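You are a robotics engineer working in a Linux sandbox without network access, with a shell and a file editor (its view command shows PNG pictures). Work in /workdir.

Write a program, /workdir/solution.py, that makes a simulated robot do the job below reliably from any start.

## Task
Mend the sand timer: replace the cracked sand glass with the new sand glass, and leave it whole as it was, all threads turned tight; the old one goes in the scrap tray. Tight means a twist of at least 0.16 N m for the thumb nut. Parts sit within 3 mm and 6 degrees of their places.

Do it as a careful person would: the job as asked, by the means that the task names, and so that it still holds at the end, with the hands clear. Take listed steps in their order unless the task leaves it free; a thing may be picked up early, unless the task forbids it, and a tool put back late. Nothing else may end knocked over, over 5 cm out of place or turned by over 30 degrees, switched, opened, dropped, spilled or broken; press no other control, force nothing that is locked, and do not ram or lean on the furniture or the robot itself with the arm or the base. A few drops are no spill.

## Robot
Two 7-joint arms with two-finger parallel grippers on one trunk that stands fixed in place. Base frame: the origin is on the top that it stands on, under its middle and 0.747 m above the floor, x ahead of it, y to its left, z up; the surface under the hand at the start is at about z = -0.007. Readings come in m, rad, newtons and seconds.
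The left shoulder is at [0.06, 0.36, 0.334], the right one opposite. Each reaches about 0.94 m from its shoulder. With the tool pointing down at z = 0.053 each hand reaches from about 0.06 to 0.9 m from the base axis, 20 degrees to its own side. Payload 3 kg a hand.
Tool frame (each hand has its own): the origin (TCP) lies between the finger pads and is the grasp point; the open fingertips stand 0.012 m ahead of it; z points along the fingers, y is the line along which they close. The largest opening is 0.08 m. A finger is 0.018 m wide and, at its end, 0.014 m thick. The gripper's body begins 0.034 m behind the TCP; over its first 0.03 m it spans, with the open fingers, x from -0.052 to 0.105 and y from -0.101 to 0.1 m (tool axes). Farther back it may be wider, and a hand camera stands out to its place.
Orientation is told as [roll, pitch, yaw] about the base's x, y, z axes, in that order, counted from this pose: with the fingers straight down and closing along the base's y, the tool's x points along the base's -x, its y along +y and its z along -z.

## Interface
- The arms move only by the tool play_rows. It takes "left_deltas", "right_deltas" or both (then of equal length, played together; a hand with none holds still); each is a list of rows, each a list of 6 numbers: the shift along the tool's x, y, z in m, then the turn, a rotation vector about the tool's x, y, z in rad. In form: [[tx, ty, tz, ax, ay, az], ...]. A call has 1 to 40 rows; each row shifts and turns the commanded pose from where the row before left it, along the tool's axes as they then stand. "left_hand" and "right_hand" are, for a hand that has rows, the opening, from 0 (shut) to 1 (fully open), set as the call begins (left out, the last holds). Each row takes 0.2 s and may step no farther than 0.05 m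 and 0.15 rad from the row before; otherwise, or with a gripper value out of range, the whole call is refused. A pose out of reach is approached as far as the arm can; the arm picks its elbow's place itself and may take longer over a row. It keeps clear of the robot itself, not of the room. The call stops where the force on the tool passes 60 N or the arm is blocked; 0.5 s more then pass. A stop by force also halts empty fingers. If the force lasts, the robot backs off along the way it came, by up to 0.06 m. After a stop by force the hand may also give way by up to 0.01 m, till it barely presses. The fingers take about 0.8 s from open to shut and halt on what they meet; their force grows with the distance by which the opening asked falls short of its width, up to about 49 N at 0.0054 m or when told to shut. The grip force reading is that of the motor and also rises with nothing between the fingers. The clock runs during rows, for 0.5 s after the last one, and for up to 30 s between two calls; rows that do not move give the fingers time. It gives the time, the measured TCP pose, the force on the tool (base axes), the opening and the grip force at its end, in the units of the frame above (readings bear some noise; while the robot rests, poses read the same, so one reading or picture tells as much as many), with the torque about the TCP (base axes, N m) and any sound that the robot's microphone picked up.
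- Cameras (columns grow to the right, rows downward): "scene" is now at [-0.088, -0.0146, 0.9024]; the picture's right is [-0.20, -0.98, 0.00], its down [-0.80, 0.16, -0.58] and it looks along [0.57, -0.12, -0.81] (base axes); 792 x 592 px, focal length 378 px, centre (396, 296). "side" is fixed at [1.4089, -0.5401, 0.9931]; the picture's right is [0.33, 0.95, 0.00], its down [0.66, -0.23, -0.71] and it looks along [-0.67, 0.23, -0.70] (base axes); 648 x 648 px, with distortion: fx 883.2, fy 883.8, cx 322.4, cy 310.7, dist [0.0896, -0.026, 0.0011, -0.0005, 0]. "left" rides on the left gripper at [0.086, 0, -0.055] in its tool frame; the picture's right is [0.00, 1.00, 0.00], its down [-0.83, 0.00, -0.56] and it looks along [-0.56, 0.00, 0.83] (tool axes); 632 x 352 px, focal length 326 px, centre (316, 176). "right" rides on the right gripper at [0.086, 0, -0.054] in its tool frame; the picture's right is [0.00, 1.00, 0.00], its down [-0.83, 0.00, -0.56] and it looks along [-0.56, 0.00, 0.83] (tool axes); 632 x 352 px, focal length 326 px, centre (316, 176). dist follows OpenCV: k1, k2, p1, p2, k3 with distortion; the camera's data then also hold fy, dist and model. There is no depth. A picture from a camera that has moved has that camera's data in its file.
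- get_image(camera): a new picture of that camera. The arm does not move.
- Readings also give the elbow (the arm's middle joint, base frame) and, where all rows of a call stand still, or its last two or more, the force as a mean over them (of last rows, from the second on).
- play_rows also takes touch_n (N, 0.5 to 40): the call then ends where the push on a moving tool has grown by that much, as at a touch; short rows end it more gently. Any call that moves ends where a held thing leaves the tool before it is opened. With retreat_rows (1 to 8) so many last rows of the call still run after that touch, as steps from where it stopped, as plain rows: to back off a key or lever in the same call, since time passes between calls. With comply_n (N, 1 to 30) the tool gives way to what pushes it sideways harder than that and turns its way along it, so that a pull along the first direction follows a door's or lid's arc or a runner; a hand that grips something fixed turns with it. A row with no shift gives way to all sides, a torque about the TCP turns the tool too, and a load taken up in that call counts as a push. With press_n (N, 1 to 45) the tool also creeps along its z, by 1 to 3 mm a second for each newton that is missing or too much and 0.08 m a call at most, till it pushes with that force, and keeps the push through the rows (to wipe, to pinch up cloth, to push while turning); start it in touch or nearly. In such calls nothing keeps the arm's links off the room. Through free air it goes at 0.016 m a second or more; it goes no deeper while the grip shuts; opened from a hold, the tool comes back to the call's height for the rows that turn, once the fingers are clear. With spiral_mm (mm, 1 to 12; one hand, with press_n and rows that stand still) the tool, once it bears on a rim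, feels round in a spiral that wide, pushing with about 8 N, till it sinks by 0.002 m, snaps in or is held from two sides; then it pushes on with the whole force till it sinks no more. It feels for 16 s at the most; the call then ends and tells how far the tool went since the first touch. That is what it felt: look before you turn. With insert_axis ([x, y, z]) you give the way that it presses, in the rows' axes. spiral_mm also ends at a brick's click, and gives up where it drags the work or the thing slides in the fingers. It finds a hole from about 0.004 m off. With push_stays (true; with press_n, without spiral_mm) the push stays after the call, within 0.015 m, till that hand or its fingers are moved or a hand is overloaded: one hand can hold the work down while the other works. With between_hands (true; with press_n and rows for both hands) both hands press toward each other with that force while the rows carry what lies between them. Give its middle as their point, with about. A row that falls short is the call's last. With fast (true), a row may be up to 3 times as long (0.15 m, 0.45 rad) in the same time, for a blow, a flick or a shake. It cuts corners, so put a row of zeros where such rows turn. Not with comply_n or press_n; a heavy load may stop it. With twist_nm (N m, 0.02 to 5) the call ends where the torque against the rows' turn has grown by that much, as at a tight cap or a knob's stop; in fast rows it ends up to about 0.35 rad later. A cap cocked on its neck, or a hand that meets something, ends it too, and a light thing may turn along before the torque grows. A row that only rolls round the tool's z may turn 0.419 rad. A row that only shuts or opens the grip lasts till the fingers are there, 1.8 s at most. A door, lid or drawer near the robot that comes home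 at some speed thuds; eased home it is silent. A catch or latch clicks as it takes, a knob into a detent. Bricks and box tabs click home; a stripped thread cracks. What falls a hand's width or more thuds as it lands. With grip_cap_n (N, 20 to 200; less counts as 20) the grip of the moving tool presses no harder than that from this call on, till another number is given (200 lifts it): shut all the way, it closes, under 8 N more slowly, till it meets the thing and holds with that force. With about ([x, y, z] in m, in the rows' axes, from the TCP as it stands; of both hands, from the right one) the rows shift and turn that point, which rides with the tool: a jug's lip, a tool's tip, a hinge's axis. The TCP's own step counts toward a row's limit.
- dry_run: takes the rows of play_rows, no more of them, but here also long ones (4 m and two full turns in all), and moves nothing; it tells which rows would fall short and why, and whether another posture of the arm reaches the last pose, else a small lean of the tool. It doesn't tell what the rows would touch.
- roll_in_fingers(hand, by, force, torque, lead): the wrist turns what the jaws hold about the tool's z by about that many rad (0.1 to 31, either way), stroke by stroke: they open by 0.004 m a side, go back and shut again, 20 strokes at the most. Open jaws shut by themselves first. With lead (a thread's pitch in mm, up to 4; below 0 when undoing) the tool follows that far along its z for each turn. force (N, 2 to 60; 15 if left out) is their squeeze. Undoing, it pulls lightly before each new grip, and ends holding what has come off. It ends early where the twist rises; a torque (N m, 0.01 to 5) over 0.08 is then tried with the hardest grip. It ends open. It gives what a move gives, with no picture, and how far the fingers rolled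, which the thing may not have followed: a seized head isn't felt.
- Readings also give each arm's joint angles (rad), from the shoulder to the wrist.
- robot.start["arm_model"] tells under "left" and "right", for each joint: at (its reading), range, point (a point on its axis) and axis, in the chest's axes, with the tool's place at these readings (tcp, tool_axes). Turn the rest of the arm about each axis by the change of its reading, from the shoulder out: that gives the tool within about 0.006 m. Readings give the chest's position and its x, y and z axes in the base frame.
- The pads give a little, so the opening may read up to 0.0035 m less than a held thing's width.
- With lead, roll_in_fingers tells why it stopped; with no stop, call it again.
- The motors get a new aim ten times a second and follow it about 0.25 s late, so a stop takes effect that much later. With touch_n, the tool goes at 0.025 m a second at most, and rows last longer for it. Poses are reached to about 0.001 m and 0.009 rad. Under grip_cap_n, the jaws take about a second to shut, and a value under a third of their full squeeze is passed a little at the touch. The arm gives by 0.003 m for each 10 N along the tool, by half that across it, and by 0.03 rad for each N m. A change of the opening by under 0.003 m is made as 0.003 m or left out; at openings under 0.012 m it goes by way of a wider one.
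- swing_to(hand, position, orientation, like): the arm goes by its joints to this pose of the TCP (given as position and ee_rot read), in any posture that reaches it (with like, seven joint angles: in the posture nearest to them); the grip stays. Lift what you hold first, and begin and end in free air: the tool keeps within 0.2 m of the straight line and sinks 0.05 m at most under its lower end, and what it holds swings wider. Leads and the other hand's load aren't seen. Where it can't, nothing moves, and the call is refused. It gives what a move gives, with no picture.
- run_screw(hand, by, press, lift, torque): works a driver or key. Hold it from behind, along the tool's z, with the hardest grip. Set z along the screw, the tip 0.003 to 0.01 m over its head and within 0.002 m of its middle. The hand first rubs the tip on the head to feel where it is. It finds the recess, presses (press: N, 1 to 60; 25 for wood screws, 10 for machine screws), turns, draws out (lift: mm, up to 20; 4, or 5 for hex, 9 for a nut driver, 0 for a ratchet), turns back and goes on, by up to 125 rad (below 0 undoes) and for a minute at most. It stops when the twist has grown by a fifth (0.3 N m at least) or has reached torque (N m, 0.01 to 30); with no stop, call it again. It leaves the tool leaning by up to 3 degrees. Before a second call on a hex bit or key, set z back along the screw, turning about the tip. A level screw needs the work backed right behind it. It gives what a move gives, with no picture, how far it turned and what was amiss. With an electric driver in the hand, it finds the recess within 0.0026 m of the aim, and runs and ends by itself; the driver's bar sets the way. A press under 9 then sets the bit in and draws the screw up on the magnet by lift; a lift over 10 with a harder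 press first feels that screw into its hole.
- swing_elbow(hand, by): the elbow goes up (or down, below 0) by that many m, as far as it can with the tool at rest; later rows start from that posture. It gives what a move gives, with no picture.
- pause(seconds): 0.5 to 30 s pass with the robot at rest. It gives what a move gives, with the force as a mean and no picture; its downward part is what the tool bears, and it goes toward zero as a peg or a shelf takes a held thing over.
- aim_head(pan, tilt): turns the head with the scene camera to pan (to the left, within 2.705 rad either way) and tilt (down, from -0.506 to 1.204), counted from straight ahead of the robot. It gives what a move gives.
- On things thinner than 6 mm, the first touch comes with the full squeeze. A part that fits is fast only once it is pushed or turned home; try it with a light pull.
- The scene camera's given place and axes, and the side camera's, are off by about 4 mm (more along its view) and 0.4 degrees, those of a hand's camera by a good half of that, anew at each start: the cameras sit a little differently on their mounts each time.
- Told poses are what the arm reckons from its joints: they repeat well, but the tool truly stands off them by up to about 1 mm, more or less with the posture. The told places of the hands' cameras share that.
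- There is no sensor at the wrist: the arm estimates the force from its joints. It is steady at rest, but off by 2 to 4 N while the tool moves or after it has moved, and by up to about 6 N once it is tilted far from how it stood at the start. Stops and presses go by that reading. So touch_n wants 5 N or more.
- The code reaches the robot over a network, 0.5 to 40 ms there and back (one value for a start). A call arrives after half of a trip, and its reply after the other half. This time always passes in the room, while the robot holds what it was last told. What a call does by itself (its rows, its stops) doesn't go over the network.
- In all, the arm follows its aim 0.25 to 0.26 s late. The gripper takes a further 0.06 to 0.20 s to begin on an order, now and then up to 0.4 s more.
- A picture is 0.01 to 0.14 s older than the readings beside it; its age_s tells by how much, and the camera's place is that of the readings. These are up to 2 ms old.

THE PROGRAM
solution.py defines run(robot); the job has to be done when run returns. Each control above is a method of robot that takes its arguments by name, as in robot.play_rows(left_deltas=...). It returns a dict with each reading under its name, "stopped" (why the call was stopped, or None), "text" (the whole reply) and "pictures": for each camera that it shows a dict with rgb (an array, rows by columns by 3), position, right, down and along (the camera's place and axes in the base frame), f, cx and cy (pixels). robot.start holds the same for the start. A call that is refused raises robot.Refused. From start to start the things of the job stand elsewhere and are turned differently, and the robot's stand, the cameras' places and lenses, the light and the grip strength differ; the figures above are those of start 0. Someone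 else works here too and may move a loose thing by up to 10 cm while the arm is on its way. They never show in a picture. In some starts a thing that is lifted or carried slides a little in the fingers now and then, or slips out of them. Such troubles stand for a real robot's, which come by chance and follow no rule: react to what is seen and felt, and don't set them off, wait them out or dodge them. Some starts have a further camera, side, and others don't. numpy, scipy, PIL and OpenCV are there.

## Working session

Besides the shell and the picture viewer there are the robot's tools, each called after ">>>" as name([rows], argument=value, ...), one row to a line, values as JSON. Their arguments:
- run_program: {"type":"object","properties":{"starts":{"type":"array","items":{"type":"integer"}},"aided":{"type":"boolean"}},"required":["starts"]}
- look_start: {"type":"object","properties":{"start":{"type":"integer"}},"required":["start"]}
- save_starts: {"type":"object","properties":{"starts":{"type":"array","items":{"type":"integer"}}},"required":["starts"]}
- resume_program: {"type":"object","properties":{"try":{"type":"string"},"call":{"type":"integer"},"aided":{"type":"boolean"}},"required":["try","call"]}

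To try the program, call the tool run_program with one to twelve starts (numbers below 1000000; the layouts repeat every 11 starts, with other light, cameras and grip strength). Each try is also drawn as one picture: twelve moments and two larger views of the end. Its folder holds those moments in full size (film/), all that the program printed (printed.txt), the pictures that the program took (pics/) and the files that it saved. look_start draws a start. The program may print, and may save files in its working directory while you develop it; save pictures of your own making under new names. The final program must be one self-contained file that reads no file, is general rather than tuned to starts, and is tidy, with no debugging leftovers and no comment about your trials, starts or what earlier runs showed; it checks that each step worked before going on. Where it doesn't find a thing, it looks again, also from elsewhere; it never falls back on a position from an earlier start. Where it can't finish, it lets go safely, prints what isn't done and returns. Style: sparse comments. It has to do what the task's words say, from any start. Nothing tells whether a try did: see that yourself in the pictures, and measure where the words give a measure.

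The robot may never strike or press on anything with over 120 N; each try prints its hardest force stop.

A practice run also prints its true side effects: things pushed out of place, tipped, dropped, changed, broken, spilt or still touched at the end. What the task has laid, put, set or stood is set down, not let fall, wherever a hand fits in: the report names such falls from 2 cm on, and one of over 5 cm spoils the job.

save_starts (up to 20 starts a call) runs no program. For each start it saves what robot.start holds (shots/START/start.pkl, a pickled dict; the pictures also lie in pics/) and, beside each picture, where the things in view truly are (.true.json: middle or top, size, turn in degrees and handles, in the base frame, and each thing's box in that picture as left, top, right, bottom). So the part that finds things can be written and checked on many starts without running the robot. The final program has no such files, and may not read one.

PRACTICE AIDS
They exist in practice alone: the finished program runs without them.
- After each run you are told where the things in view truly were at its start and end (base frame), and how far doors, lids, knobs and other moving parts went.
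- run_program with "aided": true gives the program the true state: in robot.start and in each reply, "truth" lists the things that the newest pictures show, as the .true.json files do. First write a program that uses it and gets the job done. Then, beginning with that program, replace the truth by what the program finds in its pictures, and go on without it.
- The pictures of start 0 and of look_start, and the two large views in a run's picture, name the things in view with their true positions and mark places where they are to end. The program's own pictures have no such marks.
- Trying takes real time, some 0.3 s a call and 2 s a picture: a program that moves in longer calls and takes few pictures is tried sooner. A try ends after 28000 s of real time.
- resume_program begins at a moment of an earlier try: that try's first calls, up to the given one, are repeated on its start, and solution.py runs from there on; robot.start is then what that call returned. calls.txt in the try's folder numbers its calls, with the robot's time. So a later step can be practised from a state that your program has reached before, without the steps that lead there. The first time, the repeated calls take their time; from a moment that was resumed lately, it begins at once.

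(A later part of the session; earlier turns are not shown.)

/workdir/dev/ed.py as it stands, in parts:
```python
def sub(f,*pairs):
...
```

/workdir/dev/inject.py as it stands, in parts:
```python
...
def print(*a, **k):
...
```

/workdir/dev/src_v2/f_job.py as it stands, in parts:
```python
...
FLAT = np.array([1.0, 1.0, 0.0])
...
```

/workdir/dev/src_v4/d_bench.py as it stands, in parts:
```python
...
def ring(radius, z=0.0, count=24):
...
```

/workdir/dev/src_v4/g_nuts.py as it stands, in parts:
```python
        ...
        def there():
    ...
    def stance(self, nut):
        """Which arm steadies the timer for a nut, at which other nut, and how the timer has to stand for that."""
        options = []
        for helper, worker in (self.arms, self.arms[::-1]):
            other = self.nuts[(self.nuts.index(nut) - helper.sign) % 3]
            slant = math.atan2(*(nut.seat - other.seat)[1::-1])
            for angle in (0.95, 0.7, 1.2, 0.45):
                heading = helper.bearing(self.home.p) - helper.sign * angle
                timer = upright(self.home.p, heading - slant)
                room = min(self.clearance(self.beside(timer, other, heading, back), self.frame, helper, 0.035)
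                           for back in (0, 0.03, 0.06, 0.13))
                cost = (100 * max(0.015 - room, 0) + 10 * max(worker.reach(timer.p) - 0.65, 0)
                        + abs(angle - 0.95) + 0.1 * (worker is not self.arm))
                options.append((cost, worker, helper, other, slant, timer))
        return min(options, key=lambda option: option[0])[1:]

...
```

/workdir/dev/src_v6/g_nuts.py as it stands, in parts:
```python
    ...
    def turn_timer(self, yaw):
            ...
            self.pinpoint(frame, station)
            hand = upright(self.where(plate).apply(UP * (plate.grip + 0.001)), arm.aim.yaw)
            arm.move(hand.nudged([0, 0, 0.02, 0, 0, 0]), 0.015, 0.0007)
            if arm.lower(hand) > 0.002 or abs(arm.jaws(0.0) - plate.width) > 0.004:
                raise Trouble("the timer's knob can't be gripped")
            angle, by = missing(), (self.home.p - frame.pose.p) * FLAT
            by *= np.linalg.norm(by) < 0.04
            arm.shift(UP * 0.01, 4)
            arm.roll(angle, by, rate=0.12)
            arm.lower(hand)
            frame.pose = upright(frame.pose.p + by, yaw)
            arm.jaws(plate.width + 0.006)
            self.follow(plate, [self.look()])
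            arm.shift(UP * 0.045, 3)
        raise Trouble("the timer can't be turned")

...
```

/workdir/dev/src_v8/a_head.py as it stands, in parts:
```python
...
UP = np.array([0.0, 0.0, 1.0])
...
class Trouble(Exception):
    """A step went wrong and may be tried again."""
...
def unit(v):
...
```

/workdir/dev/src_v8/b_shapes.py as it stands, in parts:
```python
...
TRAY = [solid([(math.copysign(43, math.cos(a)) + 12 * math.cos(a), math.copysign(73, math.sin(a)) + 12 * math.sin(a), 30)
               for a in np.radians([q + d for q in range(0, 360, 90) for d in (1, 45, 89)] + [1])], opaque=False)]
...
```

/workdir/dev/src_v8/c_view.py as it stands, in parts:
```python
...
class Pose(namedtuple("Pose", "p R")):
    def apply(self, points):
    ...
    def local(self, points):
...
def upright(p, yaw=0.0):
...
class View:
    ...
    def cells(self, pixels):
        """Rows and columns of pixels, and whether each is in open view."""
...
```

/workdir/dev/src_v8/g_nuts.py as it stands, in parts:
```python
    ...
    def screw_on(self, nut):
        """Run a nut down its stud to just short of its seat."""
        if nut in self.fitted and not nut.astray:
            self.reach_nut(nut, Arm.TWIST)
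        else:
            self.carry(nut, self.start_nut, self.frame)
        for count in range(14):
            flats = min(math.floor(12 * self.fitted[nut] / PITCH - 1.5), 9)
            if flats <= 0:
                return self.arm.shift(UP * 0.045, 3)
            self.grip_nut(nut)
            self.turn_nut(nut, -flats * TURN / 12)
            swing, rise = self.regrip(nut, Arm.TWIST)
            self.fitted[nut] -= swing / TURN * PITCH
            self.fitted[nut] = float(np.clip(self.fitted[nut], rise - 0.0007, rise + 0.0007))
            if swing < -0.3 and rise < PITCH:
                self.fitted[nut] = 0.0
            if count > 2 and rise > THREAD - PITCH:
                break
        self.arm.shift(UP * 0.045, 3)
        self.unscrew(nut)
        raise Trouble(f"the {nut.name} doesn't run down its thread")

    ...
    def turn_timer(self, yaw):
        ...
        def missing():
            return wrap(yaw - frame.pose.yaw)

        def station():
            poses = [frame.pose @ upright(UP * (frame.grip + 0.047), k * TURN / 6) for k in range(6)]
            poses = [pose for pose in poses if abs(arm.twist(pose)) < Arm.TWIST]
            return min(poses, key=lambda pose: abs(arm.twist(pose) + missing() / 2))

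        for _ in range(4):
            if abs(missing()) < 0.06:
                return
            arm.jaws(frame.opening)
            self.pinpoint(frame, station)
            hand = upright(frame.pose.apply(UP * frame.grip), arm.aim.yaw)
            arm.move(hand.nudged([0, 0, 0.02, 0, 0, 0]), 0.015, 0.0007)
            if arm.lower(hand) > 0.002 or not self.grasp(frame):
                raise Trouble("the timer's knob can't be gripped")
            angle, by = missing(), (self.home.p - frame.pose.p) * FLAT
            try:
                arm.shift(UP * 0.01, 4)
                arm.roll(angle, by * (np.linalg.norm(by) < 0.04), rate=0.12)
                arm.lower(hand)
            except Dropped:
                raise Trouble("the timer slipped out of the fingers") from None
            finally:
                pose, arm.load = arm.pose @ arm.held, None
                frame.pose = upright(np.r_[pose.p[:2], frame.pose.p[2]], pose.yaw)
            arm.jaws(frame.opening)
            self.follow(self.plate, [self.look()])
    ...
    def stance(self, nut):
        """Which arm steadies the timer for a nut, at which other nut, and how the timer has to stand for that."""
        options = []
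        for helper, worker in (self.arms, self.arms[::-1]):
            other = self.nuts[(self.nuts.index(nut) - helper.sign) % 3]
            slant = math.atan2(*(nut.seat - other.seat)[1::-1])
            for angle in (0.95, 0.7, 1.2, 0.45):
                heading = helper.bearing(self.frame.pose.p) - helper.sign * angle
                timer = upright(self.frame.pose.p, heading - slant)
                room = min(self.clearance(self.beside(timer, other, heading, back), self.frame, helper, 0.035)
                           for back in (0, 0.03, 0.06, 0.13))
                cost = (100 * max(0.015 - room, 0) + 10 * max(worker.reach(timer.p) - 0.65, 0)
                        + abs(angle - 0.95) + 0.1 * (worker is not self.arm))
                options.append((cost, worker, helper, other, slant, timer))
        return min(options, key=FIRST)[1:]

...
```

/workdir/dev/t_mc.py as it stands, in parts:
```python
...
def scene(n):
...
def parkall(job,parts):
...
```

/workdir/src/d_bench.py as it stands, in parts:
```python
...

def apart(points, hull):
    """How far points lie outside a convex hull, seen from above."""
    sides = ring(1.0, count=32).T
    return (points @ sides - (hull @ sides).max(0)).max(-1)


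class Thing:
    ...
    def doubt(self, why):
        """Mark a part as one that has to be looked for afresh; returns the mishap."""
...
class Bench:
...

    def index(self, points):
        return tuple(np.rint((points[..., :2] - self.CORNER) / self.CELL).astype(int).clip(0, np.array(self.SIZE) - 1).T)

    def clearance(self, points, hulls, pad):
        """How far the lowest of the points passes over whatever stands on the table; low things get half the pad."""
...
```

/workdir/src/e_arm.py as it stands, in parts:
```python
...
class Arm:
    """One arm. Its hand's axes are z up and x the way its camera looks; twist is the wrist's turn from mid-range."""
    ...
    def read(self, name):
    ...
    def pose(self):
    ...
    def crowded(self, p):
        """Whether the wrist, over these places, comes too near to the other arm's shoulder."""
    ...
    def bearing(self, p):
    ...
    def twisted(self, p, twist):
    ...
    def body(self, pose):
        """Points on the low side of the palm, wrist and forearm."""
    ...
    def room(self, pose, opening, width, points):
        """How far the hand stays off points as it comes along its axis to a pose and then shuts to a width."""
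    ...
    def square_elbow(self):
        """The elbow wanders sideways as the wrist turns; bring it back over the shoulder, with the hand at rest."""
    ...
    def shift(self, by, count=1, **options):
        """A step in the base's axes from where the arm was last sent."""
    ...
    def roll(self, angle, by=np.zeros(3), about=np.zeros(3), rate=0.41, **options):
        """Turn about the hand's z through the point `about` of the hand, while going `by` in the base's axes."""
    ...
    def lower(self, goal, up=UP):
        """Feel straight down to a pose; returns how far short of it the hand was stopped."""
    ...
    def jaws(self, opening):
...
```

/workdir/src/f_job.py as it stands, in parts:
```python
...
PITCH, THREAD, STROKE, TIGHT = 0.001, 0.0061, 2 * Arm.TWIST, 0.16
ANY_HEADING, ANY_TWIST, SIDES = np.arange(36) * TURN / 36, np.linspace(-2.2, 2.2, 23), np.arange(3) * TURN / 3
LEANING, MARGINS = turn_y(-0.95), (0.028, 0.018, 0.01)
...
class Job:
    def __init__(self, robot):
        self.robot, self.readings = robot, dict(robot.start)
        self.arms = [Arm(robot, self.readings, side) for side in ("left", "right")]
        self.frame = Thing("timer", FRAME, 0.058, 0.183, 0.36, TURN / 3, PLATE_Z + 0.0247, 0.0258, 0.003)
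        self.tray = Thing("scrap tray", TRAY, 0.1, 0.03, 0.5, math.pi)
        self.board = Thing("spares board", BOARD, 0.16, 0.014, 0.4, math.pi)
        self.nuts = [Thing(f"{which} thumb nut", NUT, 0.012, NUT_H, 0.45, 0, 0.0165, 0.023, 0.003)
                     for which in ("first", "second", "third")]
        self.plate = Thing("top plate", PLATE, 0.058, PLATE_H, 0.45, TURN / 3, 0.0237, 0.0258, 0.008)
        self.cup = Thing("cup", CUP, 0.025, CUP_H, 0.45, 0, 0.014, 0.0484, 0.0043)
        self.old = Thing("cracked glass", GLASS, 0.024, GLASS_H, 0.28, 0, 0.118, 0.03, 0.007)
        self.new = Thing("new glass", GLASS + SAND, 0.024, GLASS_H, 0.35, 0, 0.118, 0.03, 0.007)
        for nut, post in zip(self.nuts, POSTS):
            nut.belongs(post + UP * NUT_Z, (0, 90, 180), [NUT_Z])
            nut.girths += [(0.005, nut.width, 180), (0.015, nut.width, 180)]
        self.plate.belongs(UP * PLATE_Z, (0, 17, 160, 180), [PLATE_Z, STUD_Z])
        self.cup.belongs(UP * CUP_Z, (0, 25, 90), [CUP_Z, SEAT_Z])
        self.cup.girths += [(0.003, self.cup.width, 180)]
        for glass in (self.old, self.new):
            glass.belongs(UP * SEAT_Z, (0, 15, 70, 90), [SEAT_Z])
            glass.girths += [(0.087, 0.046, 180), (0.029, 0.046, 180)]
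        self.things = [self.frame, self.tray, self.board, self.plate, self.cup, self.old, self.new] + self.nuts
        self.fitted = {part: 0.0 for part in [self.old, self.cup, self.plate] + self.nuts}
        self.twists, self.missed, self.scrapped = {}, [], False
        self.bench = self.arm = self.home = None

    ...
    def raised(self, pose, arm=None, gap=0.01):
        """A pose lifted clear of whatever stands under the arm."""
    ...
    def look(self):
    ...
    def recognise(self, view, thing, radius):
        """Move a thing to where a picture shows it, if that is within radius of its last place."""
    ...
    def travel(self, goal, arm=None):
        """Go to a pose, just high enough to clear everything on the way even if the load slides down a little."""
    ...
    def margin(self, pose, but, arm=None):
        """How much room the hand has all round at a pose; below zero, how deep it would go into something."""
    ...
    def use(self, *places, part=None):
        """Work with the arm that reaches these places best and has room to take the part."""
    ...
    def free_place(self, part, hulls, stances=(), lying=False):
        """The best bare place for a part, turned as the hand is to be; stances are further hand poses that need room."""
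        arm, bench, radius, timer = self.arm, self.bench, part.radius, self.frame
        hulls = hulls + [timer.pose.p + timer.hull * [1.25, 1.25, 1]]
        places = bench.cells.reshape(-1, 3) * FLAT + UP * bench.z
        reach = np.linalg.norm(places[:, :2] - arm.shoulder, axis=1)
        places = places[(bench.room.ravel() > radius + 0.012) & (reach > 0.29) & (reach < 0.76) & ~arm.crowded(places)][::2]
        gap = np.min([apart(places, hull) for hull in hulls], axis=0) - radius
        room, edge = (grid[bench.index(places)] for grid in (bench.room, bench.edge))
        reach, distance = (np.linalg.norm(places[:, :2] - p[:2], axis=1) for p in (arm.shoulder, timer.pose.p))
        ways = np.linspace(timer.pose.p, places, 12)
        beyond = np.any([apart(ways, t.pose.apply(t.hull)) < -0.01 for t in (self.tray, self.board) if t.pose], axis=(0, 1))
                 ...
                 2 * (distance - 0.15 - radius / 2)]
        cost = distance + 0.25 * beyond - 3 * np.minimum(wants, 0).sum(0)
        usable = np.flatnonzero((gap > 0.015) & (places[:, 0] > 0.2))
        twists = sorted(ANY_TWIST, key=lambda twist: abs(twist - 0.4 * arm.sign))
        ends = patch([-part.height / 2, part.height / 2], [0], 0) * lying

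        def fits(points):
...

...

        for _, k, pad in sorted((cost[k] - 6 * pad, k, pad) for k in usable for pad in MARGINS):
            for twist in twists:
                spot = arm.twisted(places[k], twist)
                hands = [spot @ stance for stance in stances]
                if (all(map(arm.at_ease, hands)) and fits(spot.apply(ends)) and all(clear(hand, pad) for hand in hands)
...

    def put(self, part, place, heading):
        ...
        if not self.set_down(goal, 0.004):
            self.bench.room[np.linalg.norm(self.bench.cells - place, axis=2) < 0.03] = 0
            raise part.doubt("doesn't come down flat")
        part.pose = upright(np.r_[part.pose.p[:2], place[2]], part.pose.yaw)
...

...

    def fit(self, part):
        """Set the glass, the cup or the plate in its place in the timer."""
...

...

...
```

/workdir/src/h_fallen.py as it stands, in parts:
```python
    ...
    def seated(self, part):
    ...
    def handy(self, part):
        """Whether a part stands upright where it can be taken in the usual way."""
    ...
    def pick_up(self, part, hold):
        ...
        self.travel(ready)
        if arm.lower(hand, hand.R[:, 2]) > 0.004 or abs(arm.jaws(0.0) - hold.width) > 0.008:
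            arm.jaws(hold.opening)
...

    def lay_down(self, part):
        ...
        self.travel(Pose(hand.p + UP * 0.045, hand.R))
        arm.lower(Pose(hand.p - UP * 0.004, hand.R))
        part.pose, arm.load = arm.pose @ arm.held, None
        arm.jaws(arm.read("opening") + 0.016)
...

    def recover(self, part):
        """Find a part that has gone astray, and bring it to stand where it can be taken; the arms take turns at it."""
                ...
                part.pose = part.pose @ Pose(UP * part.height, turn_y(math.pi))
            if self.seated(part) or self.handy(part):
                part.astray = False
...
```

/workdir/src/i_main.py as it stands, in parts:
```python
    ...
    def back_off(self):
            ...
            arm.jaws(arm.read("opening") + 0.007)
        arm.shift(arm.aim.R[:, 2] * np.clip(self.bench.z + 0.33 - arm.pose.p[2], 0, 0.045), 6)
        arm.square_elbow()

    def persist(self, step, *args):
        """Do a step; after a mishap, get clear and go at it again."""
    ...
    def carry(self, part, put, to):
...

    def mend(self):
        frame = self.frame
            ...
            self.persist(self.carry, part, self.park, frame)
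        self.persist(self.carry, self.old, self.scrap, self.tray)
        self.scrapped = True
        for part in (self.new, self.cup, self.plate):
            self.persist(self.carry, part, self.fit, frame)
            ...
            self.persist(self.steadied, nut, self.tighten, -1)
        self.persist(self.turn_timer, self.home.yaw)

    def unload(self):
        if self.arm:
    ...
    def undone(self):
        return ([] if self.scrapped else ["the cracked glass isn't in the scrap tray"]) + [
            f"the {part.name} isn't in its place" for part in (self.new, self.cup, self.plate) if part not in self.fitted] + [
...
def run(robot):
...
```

```bash
cd /workdir && cat dev/ed.py dev/tail.py dev/inject.py dev/m_full.py dev/t_lay.py; cat v/l.sh; cat mk.sh
```

```text
def sub(f,*pairs):
    f='/workdir/src/'+f; s=open(f).read()
    for a,b in pairs:
        assert s.count(a)==1,(f,a,s.count(a)); s=s.replace(a,b)
    open(f,'w').write(s)
def between(f,a,b,new):
    f='/workdir/src/'+f; s=open(f).read(); i=s.index(a); j=s.index(b,i) if b else len(s); open(f,'w').write(s[:i]+new+s[j:])


# ================= development only
import json, traceback, time, pickle
LOG = open('log.txt', 'w')
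def fm(v, k=1000, d=1): return '[' + ','.join('%.*f' % (d, x * k) for x in np.ravel(v)) + ']'
def show(x):
    if isinstance(x, Pose): return fm(x.p) + 'y%.1f' % math.degrees(x.yaw) + ('t%.1f' % math.degrees(x.tilt) if x.tilt > 0.002 else '')
    if isinstance(x, Thing): return x.name
    if isinstance(x, (float, np.floating)): return '%.4g' % x
    if isinstance(x, np.ndarray): return fm(x)
    if isinstance(x, (tuple, list)): return '(' + ' '.join(show(y) for y in x[:6]) + ')'
    if isinstance(x, View): return 'view%d' % getattr(x, 'n', 0)
    if isinstance(x, Arm): return x.side
    if callable(x): return getattr(x, '__name__', 'f')
    return str(x)[:60]
DEPTH = [0]
def log(*a): print(' ' * DEPTH[0] + ' '.join(map(str, a)), file=LOG, flush=True)
ARM_MODEL = {'left': {'at': [0.551, 0.21869, 0.06754, 1.58563, -0.01484, 1.3371, 0.61959], 'range': [[-2.86234, 2.86234], [-1.72788, 1.72788], [-2.86234, 2.86234], [0.10472, 3.03687], [-2.86234, 2.86234], [-0.57596, 3.12414], [-3.64774, 2.07694]], 'point': [[0.06, 0.36, 0.0], [0.06, 0.36, 0.0], [0.1184, 0.3241, 0.3085], [0.184, 0.2773, 0.2906], [0.5042, 0.05, 0.2822], [0.5042, 0.05, 0.2822], [0.5758, -0.0012, 0.1753]], 'axis': [[0.0, 0.0, -1.0], [0.5236, 0.852, 0.0], [-0.1849, 0.1136, -0.9762], [0.5785, 0.8155, -0.0146], [-0.7916, 0.5657, 0.231], [0.5814, 0.8136, -0.0002], [-0.0003, 0.0005, 1.0]], 'slides': [False, False, False, False, False, False, False], 'tcp': [0.5758, -0.0013, 0.0753], 'tool_axes': [[-1.0, 0.0008, -0.0003], [0.0008, 1.0, -0.0005], [0.0003, -0.0005, -1.0]]}, 'right': {'at': [-0.17279, -0.58713, -0.05829, 2.45254, -0.03386, 1.27514, -0.21328], 'range': [[-2.86234, 2.86234], [-1.72788, 1.72788], [-2.86234, 2.86234], [0.10472, 3.03687], [-2.86234, 2.86234], [-0.57596, 3.12414], [-3.64774, 2.07694]], 'point':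 [[0.06, -0.36, 0.0], [0.06, -0.36, 0.0], [-0.1125, -0.3299, 0.2631], [-0.0457, -0.3464, 0.3087], [0.3363, -0.4313, 0.2759], [0.3363, -0.4313, 0.2759], [0.4224, -0.4498, 0.169]], 'axis': [[0.0, 0.0, 1.0], [0.1719, 0.9851, 0.0], [-0.5457, 0.0953, 0.8325], [0.2194, 0.9751, 0.0323], [0.9354, -0.2009, -0.2909], [0.2099, 0.9777, -0.0001], [0.0005, -0.0002, -1.0]], 'slides': [False, False, False, False, False, False, False], 'tcp': [0.4225, -0.4498, 0.069], 'tool_axes': [[-1.0, -0.0017, -0.0005], [-0.0017, 1.0, -0.0002], [0.0005, -0.0002, -1.0]]}}
class Spy:
    def __init__(s, robot): s.r, s.start, s.Refused, s.n, s.truth, s.t, s.pics = robot, {'arm_model': ARM_MODEL, **robot.start}, robot.Refused, 0, None, 0, []
    def __getattr__(s, name):
        def call(**k):
            o = getattr(s.r, name)(**k); s.n += 1; s.t = o.get('time_s', s.t)
            s.truth = o.get('truth', s.truth)
            if name == 'play_rows':
                h = 'left' if 'left_deltas' in k else 'right'; rows = np.array(k[h + '_deltas'])
                ex = {a: b for a, b in k.items() if 'deltas' not in a}
                L = [l for l in o['text'].split('\n') if not l.startswith(('right', 'chest', 'head', 'left', 'time', 'stops so'))]
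                log('.', s.n, 't%.0f' % s.t, h[0], len(rows), fm(rows[:, :3].sum(0)), '%.2f' % rows[:, 5].sum(), *['%s=%s' % (a[-5:], show(b)) for a, b in ex.items()], '> p', fm(o[h + '_position']), fm(o[h + '_ee_rot'], 57.3), 'F', fm(o[h + '_ft_force'], 1), 'Tz%.2f' % o[h + '_ft_torque'][2], 'H', fm(o[('left' if h == 'right' else 'right') + '_ft_force'], 1), 'q', fm(o[h + '_joint angles'][:3], 1, 2), 'o%.1f' % (o[h + '_opening'] * 1000), 'g%.0f' % o[h + '_gripper_force'], *[l[:110] for l in L])
            else:
                s.pics.append(dict(n=s.n, name=name, truth=s.truth))
                log('.', s.n, name, o['text'][:200]) if name == 'dry_run' else log('.', s.n, name, *list(k.values())[:1], fm(o[k['hand'] + '_joint angles'], 1, 2) + str(o['stopped'] or '') if name == 'swing_to' else ' '.join('%s%sy%g%s' % (t['name'][:5], fm(t['centre'], d=0), t['yaw'], 't%g' % t['tilt'] if t.get('tilt') else '') for t in s.truth or [] if 'yaw' in t and 'centre' in t and t['name'][:7] not in ('timer l', 'scrap t', 'spares ')))
            return o
        return call
def trace(cls, name, pre=False, extra=None):
    f = getattr(cls, name)
    def g(self, *a, **k):
        if pre: log('>', name, *map(show, a))
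        DEPTH[0] += pre
        try: r = f(self, *a, **k)
        finally: DEPTH[0] -= pre
        if not pre or r is not None: log('=', name, *map(show, a), '->', show(r), extra(self, *a) if extra else '')
        return r
    setattr(cls, name, g)
for name in 'steadied look_round survey calibrate seek take park scrap fit unscrew screw_on start_nut turn_timer tighten loosen let_go recover locate pick_up lay_down leave inspect'.split():
    if hasattr(Job, name): trace(Job, name, True)
NAMES = {'timer': ('timer frame', 0.0853, 90), 'top plate': ('top plate', 0.013, 90), 'new glass': ('new sand glass', 0.058, 0), 'cracked glass': ('cracked sand glass', 0.058, 0), 'thumb nut': ('thumb nut', 0.01, 0), 'cup': ('cup', 0.0055, 0)}
def true_of(job, thing, near=None):
    name, dz, dy = NAMES.get('thumb nut' if 'nut' in thing.name else thing.name, (thing.name, 0, 0))
    c = [t for t in job.robot.truth or [] if name in t['name'] and 'centre' in t]
    if not c: return None
    near = job.where(thing).p if near is None else near
    t = min(c, key=lambda t: np.linalg.norm(np.array(t['centre']) - near))
    return upright(np.array(t['centre']) - UP * dz, math.radians(t['yaw'] + dy)), t.get('tilt', 0)
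def terr(job, thing=None, pose=None):
    thing = thing or job.frame; pose = pose or job.where(thing); t = true_of(job, thing, pose.p)
    return 'ERR%sy%.1f t%g' % (fm(pose.p - t[0].p), math.degrees(wrap(pose.yaw - t[0].yaw, thing.period or 1e-9)), t[1]) if t else ''
LAST = [0, 0]
_search = search
def search(*a, **k):
    r = _search(*a, **k); LAST[:] = r[0] if r else (0, 0); return r
trace(Job, 'recognise', extra=lambda s, v, t, *a: 's%.2f %s' % (LAST[0], show(t.pose)))
trace(Job, 'pinpoint', extra=lambda s, t, *a: show(t.pose) + ' ' + terr(s, t))
trace(Job, 'gauge', extra=lambda s, *a: 'held ' + show(s.arm.held) + (lambda t: ' TRUE ' + fm(s.arm.pose.local(t[0].p)) + 't%g' % t[1] if t else '')(true_of(s, s.arm.load, s.arm.pose.p)))
trace(Job, 'follow', extra=lambda s, n, *a: 's%.2f rise %.2f nut %s %s' % (LAST[0], s.fitted[n] * 1000, show(s.where(n)), terr(s)))
for name in 'feel_table spot_from_afar set_down grasp nut_rise lift_nut offset seated handy'.split():
    if hasattr(Job, name): trace(Job, name)
trace(Arm, 'lower')
_fp = Job.free_place
def free_place(s, part, h, st=(), *a):
    r = _fp(s, part, h, st, *a); log('= free_place', part.name, show(list(st)), show(r)); return r
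Job.free_place = free_place
_play = Arm.play
def play(self, rows, **k):
    try: return _play(self, rows, **k)
    finally: log('~', fm(self.pose.p - self.aim.p))
Arm.play = play
def run(robot):
    spy = Spy(robot); job = Job(spy); t0 = time.time()
    try:
        main(job)
        print('done', spy.n, 'calls', spy.t, 's')
    except Exception as e:
        log(traceback.format_exc()); print('FAILED', spy.n, spy.t, repr(e)[:200], traceback.format_exc().strip().split('\n')[-4].strip()[-60:])
    log('mounts', *[fm(a.mount.p) + fm(Rotation.from_matrix(a.mount.R).as_rotvec(), 57.3, 2) for a in job.arms], 'real', time.time() - t0)
    json.dump(spy.pics, open('pics.json', 'w'))
    json.dump({a.side: [a.mount.p.tolist(), a.mount.R.tolist()] for a in job.arms}, open('mounts.json', 'w'))
def main(job):
    try: job.mend()
    finally: job.persist(job.unload); job.persist(job.leave); print(job.undone(), [round(t, 2) for t in job.twists.values()])

RNG = np.random.default_rng()
DROP = dict(delay=None, t0=None)
_play2 = Arm.play
def play(self, rows, **k):
    rows = list(rows)
    if self.load and DROP['delay'] is not None and not k:
        t, z = self.robot.t, self.pose.p[2]
        DROP.setdefault('z', z)
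        for i, row in enumerate(rows):
            if DROP['t0'] is None and z > DROP['z'] + 0.02: DROP['t0'] = t
            if DROP['t0'] is not None and t >= DROP['t0'] + DROP['delay']:
                DROP.update(delay=None, t0=None); DROP.pop('z')
                if i: _play2(self, rows[:i])
                load, self.load = self.load, None
                log('INJECTED DROP', load.name)
                _play2(self, [self.STILL], **{self.side + '_hand': min(1, (self.read('opening') + 0.005) / 0.08)})
                _play2(self, rows[i:i + 2] + [[0, 0, 0.012, 0, 0, 0]])
                _play2(self, [self.STILL], **{self.side + '_hand': 0.0})
                self.load = load
                if self.read('opening') > 0.01: log('DID NOT DROP'); raise Trouble('no drop')
                DROP['mine'] = 1
                raise Dropped
            t += 0.2; z += row[2]
    return _play2(self, rows, **k)
Arm.play = play
_look = Arm.look
def look(self):
    v = _look(self); v.n = self.robot.n; v.truth = self.robot.truth; return v
Arm.look = look
def tp(p): return None if p is None else (np.array(p.p), np.array(p.R))
def save_case(job, part, views, places, found=None):
    d = dict(part=part.name, places=places, z=job.bench.z, poses={t.name: tp(t.pose) for t in job.things}, fitted={t.name: r for t, r in job.fitted.items()}, found=tp(found),
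             views=[dict(n=v.n, camera=tp(v.camera), hand=tp(v.hand), covered=np.packbits(v.covered), truth=v.truth) for v in views], side=job.arm.side,
             room=np.float32(job.bench.room), heights=np.float32(job.bench.heights))
    pickle.dump(d, open('case%04d.pkl' % job.robot.n, 'wb'))
def true_fallen(job, part, views, near):
    name = NAMES['thumb nut' if 'nut' in part.name else part.name][0]
    c = [t for v in views for t in v.truth or [] if name in t['name'] and 'centre' in t]
    if part in job.nuts:
        others = [job.where(n).apply(UP * 0.01) for n in job.nuts if n is not part]
        c = [t for t in c if min(np.linalg.norm(o - t['centre']) for o in others) > 0.008]
    return min(c, key=lambda t: np.linalg.norm(near - t['centre'])) if c else None
_hunt = Job.hunt
def hunt(job, part, views, places):
    t0 = time.time(); s, pose = _hunt(job, part, views, places); save_case(job, part, views, places, pose)
    m = pose.apply(UP * part.height / 2); t = true_fallen(job, part, views, m) or dict(centre=[0, 0, 0], tilt=-1); rel = job.frame.pose.local(np.array(t['centre']))
    line = '%s s%.2f e%.1f t%d/%d r%d z%d' % (part.name[:5], s, 1000 * np.linalg.norm(m - t['centre']), math.degrees(pose.tilt), t['tilt'], 1000 * np.hypot(*rel[:2]), 1000 * rel[2])
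    log('HUNT', len(places), line, '%ds' % (time.time() - t0))
    if len(places) == 1: print(line.replace(' s0.',' s'), end='; ')
    return s, pose
Job.hunt = hunt
import builtins
def print(*a, **k):
    if str(a[0]).startswith('Mishap') and not k:
        log(*a)
        if 'slipped' in a[0] and DROP.pop('mine', 0): return
        return builtins.print('M:' + a[0][12:90], end='; ')
    builtins.print(*a, **k)
SEEN = set()
_carry = Job.carry
def carry(job, part, put, to):
    if (part, put.__name__) not in SEEN and not part.astray:
        SEEN.add((part, put.__name__)); DROP.pop('z', None)
        DROP.update(delay=RNG.uniform(1.5, 5) if RNG.random() < (0.6 if part in job.nuts else 1) else None, t0=None)
    try: return _carry(job, part, put, to)
    finally: DROP.update(delay=None)
Job.carry = carry
for _n in ('park', 'fit', 'scrap', 'start_nut'): getattr(Job, _n).__name__ = _n
exec(open('/workdir/dev/t_mc.py').read().split("def best")[0])
def one(n):
    job=scene(n); im,P,px=topview(job,(0.1,0.95,-0.8,0.75))
    outl(im,job.bench.room[job.bench.index(P)].T>0.005,(0,255,0)); outl(im,job.bench.heights[job.bench.index(P)].T>0.02,(0,0,255))
    parts=job.nuts+[job.plate,job.cup]; parkall(job,parts)
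    for k,p in enumerate(parts):
        cv2.circle(im,px(p.pose.p),int(p.radius*PX),(0,255,255),1); cv2.putText(im,str(k+1),px(p.pose.p),0,0.4,(255,255,255))
    for a in job.arms:
        for r in (0.29,0.76): cv2.circle(im,px(a.shoulder),int(r*PX),(255,128,0) if a is job.arm else (128,128,128),1)
    cv2.circle(im,px(job.frame.pose.p),int(.058*PX),(255,0,255),1); cv2.circle(im,px(job.new.pose.p),int(.024*PX),(255,0,255),1)
    cv2.putText(im,str(n),(5,20),0,0.7,(255,255,255),2); return im
if __name__=='__main__':
    from multiprocessing import Pool
    with Pool(2) as P: ims=P.map(one,list(map(int,sys.argv[1:])))
    if len(ims)%2: ims.append(ims[0]*0)
    cv2.imwrite('/tmp/m.png',np.vstack([np.hstack(ims[i:i+2]) for i in range(0,len(ims),2)]))
#!/bin/bash
# run_start fromline toline [filter]
sed -n "$2,$3p" /workdir/runs/$1/log.txt | grep -v "^ *~" | grep -v "${4:-NOTHING}" | sed -e 's/^ *//; s/ get_image .*/ img/; s/ q \[[^]]*\]//; s/(view0 view0)//; s/view0 //; s/<lambda> //; s/stopped in row \([0-9]*\) ([a-z]* hand): the force on the tool changed.*/TOUCH\1/; s/thumb nut /n/g; s/^\. \([0-9]*\) t[0-9]* [rl] [0-9]* \[[^]]*\] [-0-9.]* /\1 /; s/> p //; s/uch_n=5 //; s/  */ /g' | cut -c1-${W:-150}
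#!/bin/bash
cd /workdir; cat src/[a-z]_*.py "$@" > solution.py; python -m py_compile solution.py && wc -l solution.py
```

```bash
cd /workdir && cat dev/t_mc.py
```

```text
exec(open('/workdir/dev/surv.py').read())
import time,os
def files():
    F={}
    for f in sorted(glob.glob('/workdir/runs/0[24]*/pics/00[3-6]_scene.png')): F[int(f.split('_start')[1].split('/')[0])]=f
    return F
def cache(n):
    f=files()[n]; job=surveyed(n,f); return f,[tuple(t.pose) for t in (job.frame,job.tray,job.new,job.board)]
def scene(n):
    f,P=pickle.load(open('/workdir/dev/surv2.pkl','rb'))[n]; job=Job(Fake(n%11))
    for t,p in zip((job.frame,job.tray,job.new,job.board),P): t.pose=Pose(*p)
    job.bench=Bench(lv(f),job.frame.pose.p); job.bench.map_out([job.frame,job.tray],job.new,job.board)
    job.retire=lambda a:None; job.calibrate=lambda:None
    for a in job.arms: a.jaws=lambda o,a=a: job.readings.update({a.side+'_opening':o})
    job.use(job.frame.pose.p,job.tray.pose.p); return job
def parkall(job,parts):
    for p in parts:
        job.fitted.pop(p); job.put=lambda part,place,h: setattr(part,'pose',upright(place)); job.park(p)
def best(job,part,k):
    job.use(part.pose.p)
    try: return job.best_hold(part,sorted(job.arms,key=lambda a:a is job.arm,reverse=k%4<2))
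    except Stuck: return None
def story(job,part):
    s=''
    for k in range(6):
        if part.pose.tilt<0.05 and job.handy(part): return s+'.'
        o=best(job,part,k)
        if not o: return s+'X'
        arm=job.arm; arm.load,arm.held=part,o.held; got=[]
        def stop(h): got.append(h); raise KeyError
        job.travel=stop
        try: job.lay_down(part)
        except KeyError: pass
        except Stuck: arm.load=None; return s+'R'
        arm.load=None; P=got[0]@o.held; a=P.R[:,2]; t=round(P.tilt/(math.pi/2))*math.pi/2
        R=turn_z(math.atan2(a[1],a[0]))@turn_y(t); m=P.apply(UP*part.height/2)-R[:,2]*part.height/2
        part.pose=Pose(np.r_[m[:2],job.bench.z-(part.skin@R[2]).min()],R); s+=arm.side[0]
    return s+'L'
def one(n):
    rng=np.random.default_rng(n+SEED); job=scene(n); out=[]; main=job.arm; t0=time.time(); job.put=lambda part,place,h: setattr(part,'pose',upright(place))
    for part,before,tilts in ((job.nuts[0],[],(0,0,90,90,180)),(job.cup,job.nuts[1:]+[job.plate],(0,0,180)),(job.old,[],(90,90,90,68)),(job.new,[],(90,90,90,68))):
        job.arm=main; parkall(job,before); job.fitted.pop(part,0); r=[]
        if part in (job.old,job.new): to=(job.tray if part is job.old else job.new).pose.p
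        else: job.park(part); to=part.pose.p
        for tilt in tilts:
            job.frame.pose=upright(job.frame.pose.p,rng.uniform(0,6.28))
            while True:
                R=turn_z(rng.uniform(0,6.28))@turn_y(math.radians(tilt)); p=job.frame.pose.p+np.r_[rng.uniform(-.2,.2,2),-(part.skin@R[2]).min()]
                sk=Pose(p,R).apply(part.skin); g=np.linalg.norm((sk-job.frame.pose.p)[:,:2],axis=1).min()-0.058
                if 0<g<0.025 and unit((sk.mean(0)-job.frame.pose.p)*FLAT)@unit((to-job.frame.pose.p)*FLAT)>0.6 and cKDTree(job.others(part)).query(sk)[0].min()>0.001 and job.bench.heights[job.bench.index(sk)].max()<0.03: break
            part.pose=Pose(p,R); job.arm=main; r.append('%d/%d%s'%(tilt,g*1000,story(job,part)))
        out.append(' '.join(r)); job.fitted[part]=0; part.pose=None; job.arm=main
        if part is job.old: job.fitted.pop(part); part.pose=job.tray.pose
        elif part is not job.new: parkall(job,[part])
    return '%d: %s (%ds)'%(n,' | '.join(out),time.time()-t0)
SEED=0
if __name__=='__main__':
    from multiprocessing import Pool
    with Pool(2) as P:
        if not os.path.exists('/workdir/dev/surv2.pkl'): pickle.dump(P.map(cache,range(11)),open('/workdir/dev/surv2.pkl','wb'))
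        for l in P.imap(one,range(11)): print(l,flush=True)
```

```bash
cd /workdir && cp -r src dev/src_v9 && cat > /tmp/e1.py <<'EOF'
exec(open('/workdir/dev/ed.py').read())
sub('i_main.py',
("""0, 0.045), 6)
        arm.square_elbow()""", """0, 0.045), 6)
        if arm.crowded(arm.pose.p):
            arm.shift(0.06 * unit(np.r_[arm.pose.p[:2] - arm.shoulder * [1, -1], 0]), 4)
        arm.square_elbow()"""),
("""    def mend(self):""", """    def discard(self):
        \"\"\"Bring the cracked glass to the scrap tray, or see that it is still there.\"\"\"
        old = self.old
        if old.astray:
            self.recover(old)
        elif self.scrapped() and old.pose.tilt < 0.3:
            self.use(old.pose.p)
            self.travel(self.raised(self.arm.twisted(old.pose.p, self.arm.sign * 0.8) @ upright([-0.06, 0, 0.24])))
            if not self.recognise(self.look(), old, 0.008):
                raise old.doubt("isn't seen in the tray")
        if not self.scrapped():
            self.carry(old, self.scrap, self.tray)

    def mend(self):"""),
("""        self.persist(self.carry, self.old, self.scrap, self.tray)
        self.scrapped = True
""", """        self.persist(self.discard)
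"""),
("""        self.persist(self.turn_timer, self.home.yaw)
""", """        self.persist(self.turn_timer, self.home.yaw)
        self.persist(self.discard)
"""),
("""([] if self.scrapped else""", """([] if self.scrapped() and not self.old.astray else"""))
sub('f_job.py',
("""        self.twists, self.missed, self.scrapped = {}, [], False""", """        self.twists, self.missed = {}, []"""),
("""    def fit(self, part):""", """    def scrapped(self):
        if self.old in self.fitted or self.old is self.arm.load:
            return False
        skin = self.tray.pose.local(self.old.pose.apply(self.old.skin))
        return apart(skin, TRAY[0].profile).max() < 0 and skin[:, 2].min() < 0.012

    def fit(self, part):"""))
sub('h_fallen.py',
("""abs(arm.jaws(0.0) - hold.width) > 0.008:""", """abs(arm.jaws(0.0) - hold.width + 0.001) > 0.005:"""),
("""        arm.lower(Pose(hand.p - UP * 0.004, hand.R))
""", """        if arm.lower(Pose(hand.p - UP * 0.004, hand.R)) > 0.012 + part.height / 2:
            self.bench.avoid(spot.p)
            raise Trouble(f"the {part.name} doesn't come down on the table")
"""),
("""            if self.seated(part) or self.handy(part):""", """            if (part is self.old and self.scrapped()) or self.seated(part) or self.handy(part):"""))
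sub('f_job.py',
("""            self.bench.room[np.linalg.norm(self.bench.cells - place, axis=2) < 0.03] = 0
""", """            self.bench.avoid(place)
"""))
sub('d_bench.py',
("""    def index(self, points):""", """    def avoid(self, place):
        self.room[np.linalg.norm((self.cells - place) * FLAT, axis=2) < 0.03] = 0

    def index(self, points):"""))
sub('g_nuts.py',
("rise - 0.0007, rise + 0.0007", "rise - 0.0012, rise + 0.0012"),
("if swing < -0.3 and rise < PITCH:", "if swing < -0.3 and rise < 2 * PITCH:"),
("""set it down turned, and nearer to where it first stood.\"\"\"""", """set it down turned, in the place where it first stood.\"\"\""""),
("""            if abs(missing()) < 0.06:""", """            if abs(missing()) < 0.06 and np.linalg.norm((self.home.p - frame.pose.p) * FLAT) < 0.012:"""),
("arm.roll(angle, by * (np.linalg.norm(by) < 0.04), rate=0.12)", "arm.roll(angle, by, rate=0.12)"),
("""helper.bearing(self.frame.pose.p) - helper.sign * angle
                timer = upright(self.frame.pose.p, heading - slant)""", """helper.bearing(self.home.p) - helper.sign * angle
                timer = upright(self.home.p, heading - slant)"""))
EOF
python /tmp/e1.py && ./mk.sh && grep -n "scrapped" src/*.py
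```

```text
1798 solution.py
src/f_job.py:456:    def scrapped(self):
src/h_fallen.py:202:            if (part is self.old and self.scrapped()) or self.seated(part) or self.handy(part):
src/i_main.py:44:        elif self.scrapped() and old.pose.tilt < 0.3:
src/i_main.py:49:        if not self.scrapped():
src/i_main.py:83:        return ([] if self.scrapped() and not self.old.astray else ["the cracked glass isn't in the scrap tray"]) + [
```

```bash
cd /workdir && export OMP_NUM_THREADS=1 OPENBLAS_NUM_THREADS=1 && cat > /tmp/e2.py <<'EOF'
exec(open('/workdir/dev/ed.py').read())
sub('f_job.py',
("""        places = bench.cells.reshape(-1, 3) * FLAT + UP * bench.z
        reach = np.linalg.norm(places[:, :2] - arm.shoulder, axis=1)
        places = places[(bench.room.ravel() > radius + 0.012) & (reach > 0.29) & (reach < 0.76) & ~arm.crowded(places)][::2]
        gap""", """        places = bench.cells[::2, ::2][bench.room[::2, ::2] > radius + 0.012] * FLAT + UP * bench.z
        gap"""),
("""        usable = np.flatnonzero((gap > 0.015) & (places[:, 0] > 0.2))
""", """        usable = np.flatnonzero((gap > 0.015) & (places[:, 0] > 0.2) & (reach > 0.29) & (reach < 0.76) & ~arm.crowded(places))
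"""))
EOF
python /tmp/e2.py && ./mk.sh && cat dev/surv.py | head -20 && cat > /tmp/p.py <<'EOF'
exec(open('/workdir/dev/t_mc.py').read().split("def best")[0])
for n in range(11):
    job=scene(n); r=[]
    for p in job.nuts+[job.plate,job.cup]:
        t=time.process_time(); parkall(job,[p]); r.append('%.1fs d%.2f m%d'%(time.process_time()-t, np.linalg.norm(p.pose.p-job.frame.pose.p), 1000*max(job.margin(job.arm.twisted(p.pose.apply(UP*p.grip),t),p) for t in ANY_TWIST)))
    print(n,r,flush=True)
EOF
python /tmp/p.py
```

```text
1796 solution.py
exec(open('/workdir/dev/vis.py').read())
class Fake:
    Refused=Exception
    def __init__(s,n):
        s.start=pickle.load(open(f'/workdir/shots/{n}/start.pkl','rb'))
def surveyed(n,f=None):
    f=f or sorted(glob.glob(f'/workdir/runs/02[01]_start{n}/pics/004_scene.png'))[0]
    job=Job(Fake(n%11)); job.retire=lambda a:None; job.head_view=lambda pan=None: lv(f)
    job.survey(); return job
PX=400
def topview(job,ext=(0.0,0.95,-0.75,0.65)):
    xs=np.arange(ext[1],ext[0],-1/PX); ys=np.arange(ext[3],ext[2],-1/PX)
    P=np.stack(np.meshgrid(xs,ys,[job.bench.z],indexing='ij'),-1)[:,:,0]
    u=job.bench.view.project(P).astype(np.float32)
    im=cv2.remap(job.bench.view.rgb[:,:,::-1],u[...,0],u[...,1],cv2.INTER_LINEAR)
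    px=lambda p:(int((ext[3]-p[1])*PX),int((ext[1]-p[0])*PX))
    return np.ascontiguousarray(im),P,px
def outl(im,m,c):
    cv2.drawContours(im,cv2.findContours(np.uint8(m),cv2.RETR_LIST,cv2.CHAIN_APPROX_NONE)[0],-1,c,1)
def quick(n):
0 ['5.7s d0.22 m28', '6.1s d0.30 m28', '7.3s d0.35 m28', '1.5s d0.20 m28', '1.7s d0.26 m28']
1 ['6.6s d0.29 m28', '8.1s d0.44 m28', '10.0s d0.48 m28', '1.2s d0.20 m18', '2.6s d0.36 m28']
2 ['1.5s d0.28 m28', '2.4s d0.33 m28', '4.6s d0.30 m28', '0.0s d0.19 m28', '0.8s d0.21 m28']
3 ['0.0s d0.16 m28', '0.2s d0.22 m28', '0.6s d0.17 m28', '0.0s d0.18 m28', '0.0s d0.16 m28']
4 ['0.9s d0.27 m28', '1.6s d0.33 m28', '2.6s d0.30 m28', '0.0s d0.18 m28', '0.3s d0.22 m28']
5 ['6.0s d0.35 m28', '6.5s d0.36 m28', '8.5s d0.40 m28', '0.5s d0.23 m28', '1.9s d0.27 m28']
6 ['6.1s d0.28 m28', '7.7s d0.34 m28', '9.7s d0.40 m28', '0.9s d0.18 m28', '3.2s d0.22 m18']
7 ['1.0s d0.28 m28', '1.9s d0.25 m28', '0.5s d0.26 m3', '0.0s d0.18 m28', '0.0s d0.19 m28']
8 ['12.8s d0.34 m28', '15.5s d0.33 m28', '17.2s d0.23 m28', '2.1s d0.43 m28', '3.1s d0.27 m28']
9 ['10.8s d0.23 m28', '11.3s d0.33 m28', '11.9s d0.21 m18', '0.8s d0.32 m28', '3.6s d0.24 m28']
10 ['7.4s d0.32 m28', '8.0s d0.36 m28', '8.7s d0.38 m28', '0.8s d0.36 m28', '3.2s d0.14 m28']
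```

```bash
cd /workdir && export OMP_NUM_THREADS=1 OPENBLAS_NUM_THREADS=1 && cat > /tmp/p2.py <<'EOF'
exec(open('/workdir/dev/t_mc.py').read().split("def best")[0])
import cProfile,pstats
job=scene(8)
cProfile.run('parkall(job,job.nuts[:1])','/tmp/prof')
pstats.Stats('/tmp/prof').sort_stats('cumtime').print_stats(14)
EOF
python /tmp/p2.py | tail -22 | cut -c1-140
```

```text
         31148771 function calls in 19.162 seconds

   Ordered by: cumulative time
   List reduced from 125 to 14 due to restriction <14>

   ncalls  tottime  percall  cumtime  percall filename:lineno(function)
        1    0.000    0.000   19.162   19.162 {built-in method builtins.exec}
        1    0.000    0.000   19.162   19.162 <string>:1(<module>)
        1    0.000    0.000   19.162   19.162 <string>:16(parkall)
        1    0.000    0.000   19.162   19.162 <string>:1169(park)
        3    0.088    0.029   19.162    6.387 <string>:1126(free_place)
    17561    0.040    0.000   13.944    0.001 <string>:1146(clear)
   258361    1.411    0.000   10.150    0.000 <string>:390(apart)
    17561    0.546    0.000    7.379    0.000 <string>:485(clearance)
   258363    0.975    0.000    6.548    0.000 <string>:92(ring)
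    17561    0.603    0.000    6.085    0.000 <string>:554(body)
    17561    0.064    0.000    4.735    0.000 <string>:1143(fits)
   146728    0.069    0.000    4.455    0.000 <string>:1144(<genexpr>)
```

```bash
cd /workdir && export OMP_NUM_THREADS=1 OPENBLAS_NUM_THREADS=1 && cat > /tmp/e3.py <<'EOF'
exec(open('/workdir/dev/ed.py').read())
sub('d_bench.py',
("""def apart(points, hull):
    \"\"\"How far points lie outside a convex hull, seen from above.\"\"\"
    sides = ring(1.0, count=32).T
""", """def apart(points, hull, sides=ring(1.0, count=32).T):
    \"\"\"How far points lie outside a convex hull, seen from above.\"\"\"
"""))
sub('f_job.py',
("""for k in usable for pad in MARGINS):
            for twist in twists:
""", """for k in usable for pad in MARGINS):
            wrist = arm.body(upright(places[k] + UP * part.grip))[len(Arm.PALM):]
            for twist in twists if lying or bench.clearance(wrist, hulls, pad) > 0.01 else ():
"""))
EOF
python /tmp/e3.py && ./mk.sh && python /tmp/p.py
```

```text
1796 solution.py
0 ['0.2s d0.22 m28', '0.2s d0.30 m28', '0.2s d0.35 m28', '0.0s d0.20 m28', '0.0s d0.26 m28']
1 ['0.2s d0.29 m28', '0.2s d0.44 m28', '0.3s d0.48 m28', '0.0s d0.20 m18', '0.1s d0.36 m28']
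2 ['0.1s d0.28 m28', '0.1s d0.33 m28', '0.2s d0.30 m28', '0.0s d0.19 m28', '0.0s d0.21 m28']
3 ['0.0s d0.16 m28', '0.1s d0.22 m28', '0.2s d0.17 m28', '0.0s d0.18 m28', '0.0s d0.16 m28']
4 ['0.1s d0.27 m28', '0.1s d0.33 m28', '0.1s d0.30 m28', '0.0s d0.18 m28', '0.0s d0.22 m28']
5 ['0.2s d0.35 m28', '0.2s d0.36 m28', '0.3s d0.40 m28', '0.0s d0.23 m28', '0.0s d0.27 m28']
6 ['0.2s d0.28 m28', '0.2s d0.34 m28', '0.2s d0.40 m28', '0.0s d0.18 m28', '0.1s d0.22 m18']
7 ['0.1s d0.28 m28', '0.1s d0.25 m28', '0.1s d0.26 m3', '0.0s d0.18 m28', '0.0s d0.19 m28']
8 ['0.4s d0.34 m28', '0.4s d0.33 m28', '0.4s d0.23 m28', '0.0s d0.43 m28', '0.1s d0.27 m28']
9 ['0.3s d0.23 m28', '0.3s d0.33 m28', '0.3s d0.21 m18', '0.0s d0.32 m28', '0.1s d0.24 m28']
10 ['0.2s d0.32 m28', '0.2s d0.36 m28', '0.2s d0.38 m28', '0.0s d0.36 m28', '0.1s d0.14 m28']
```

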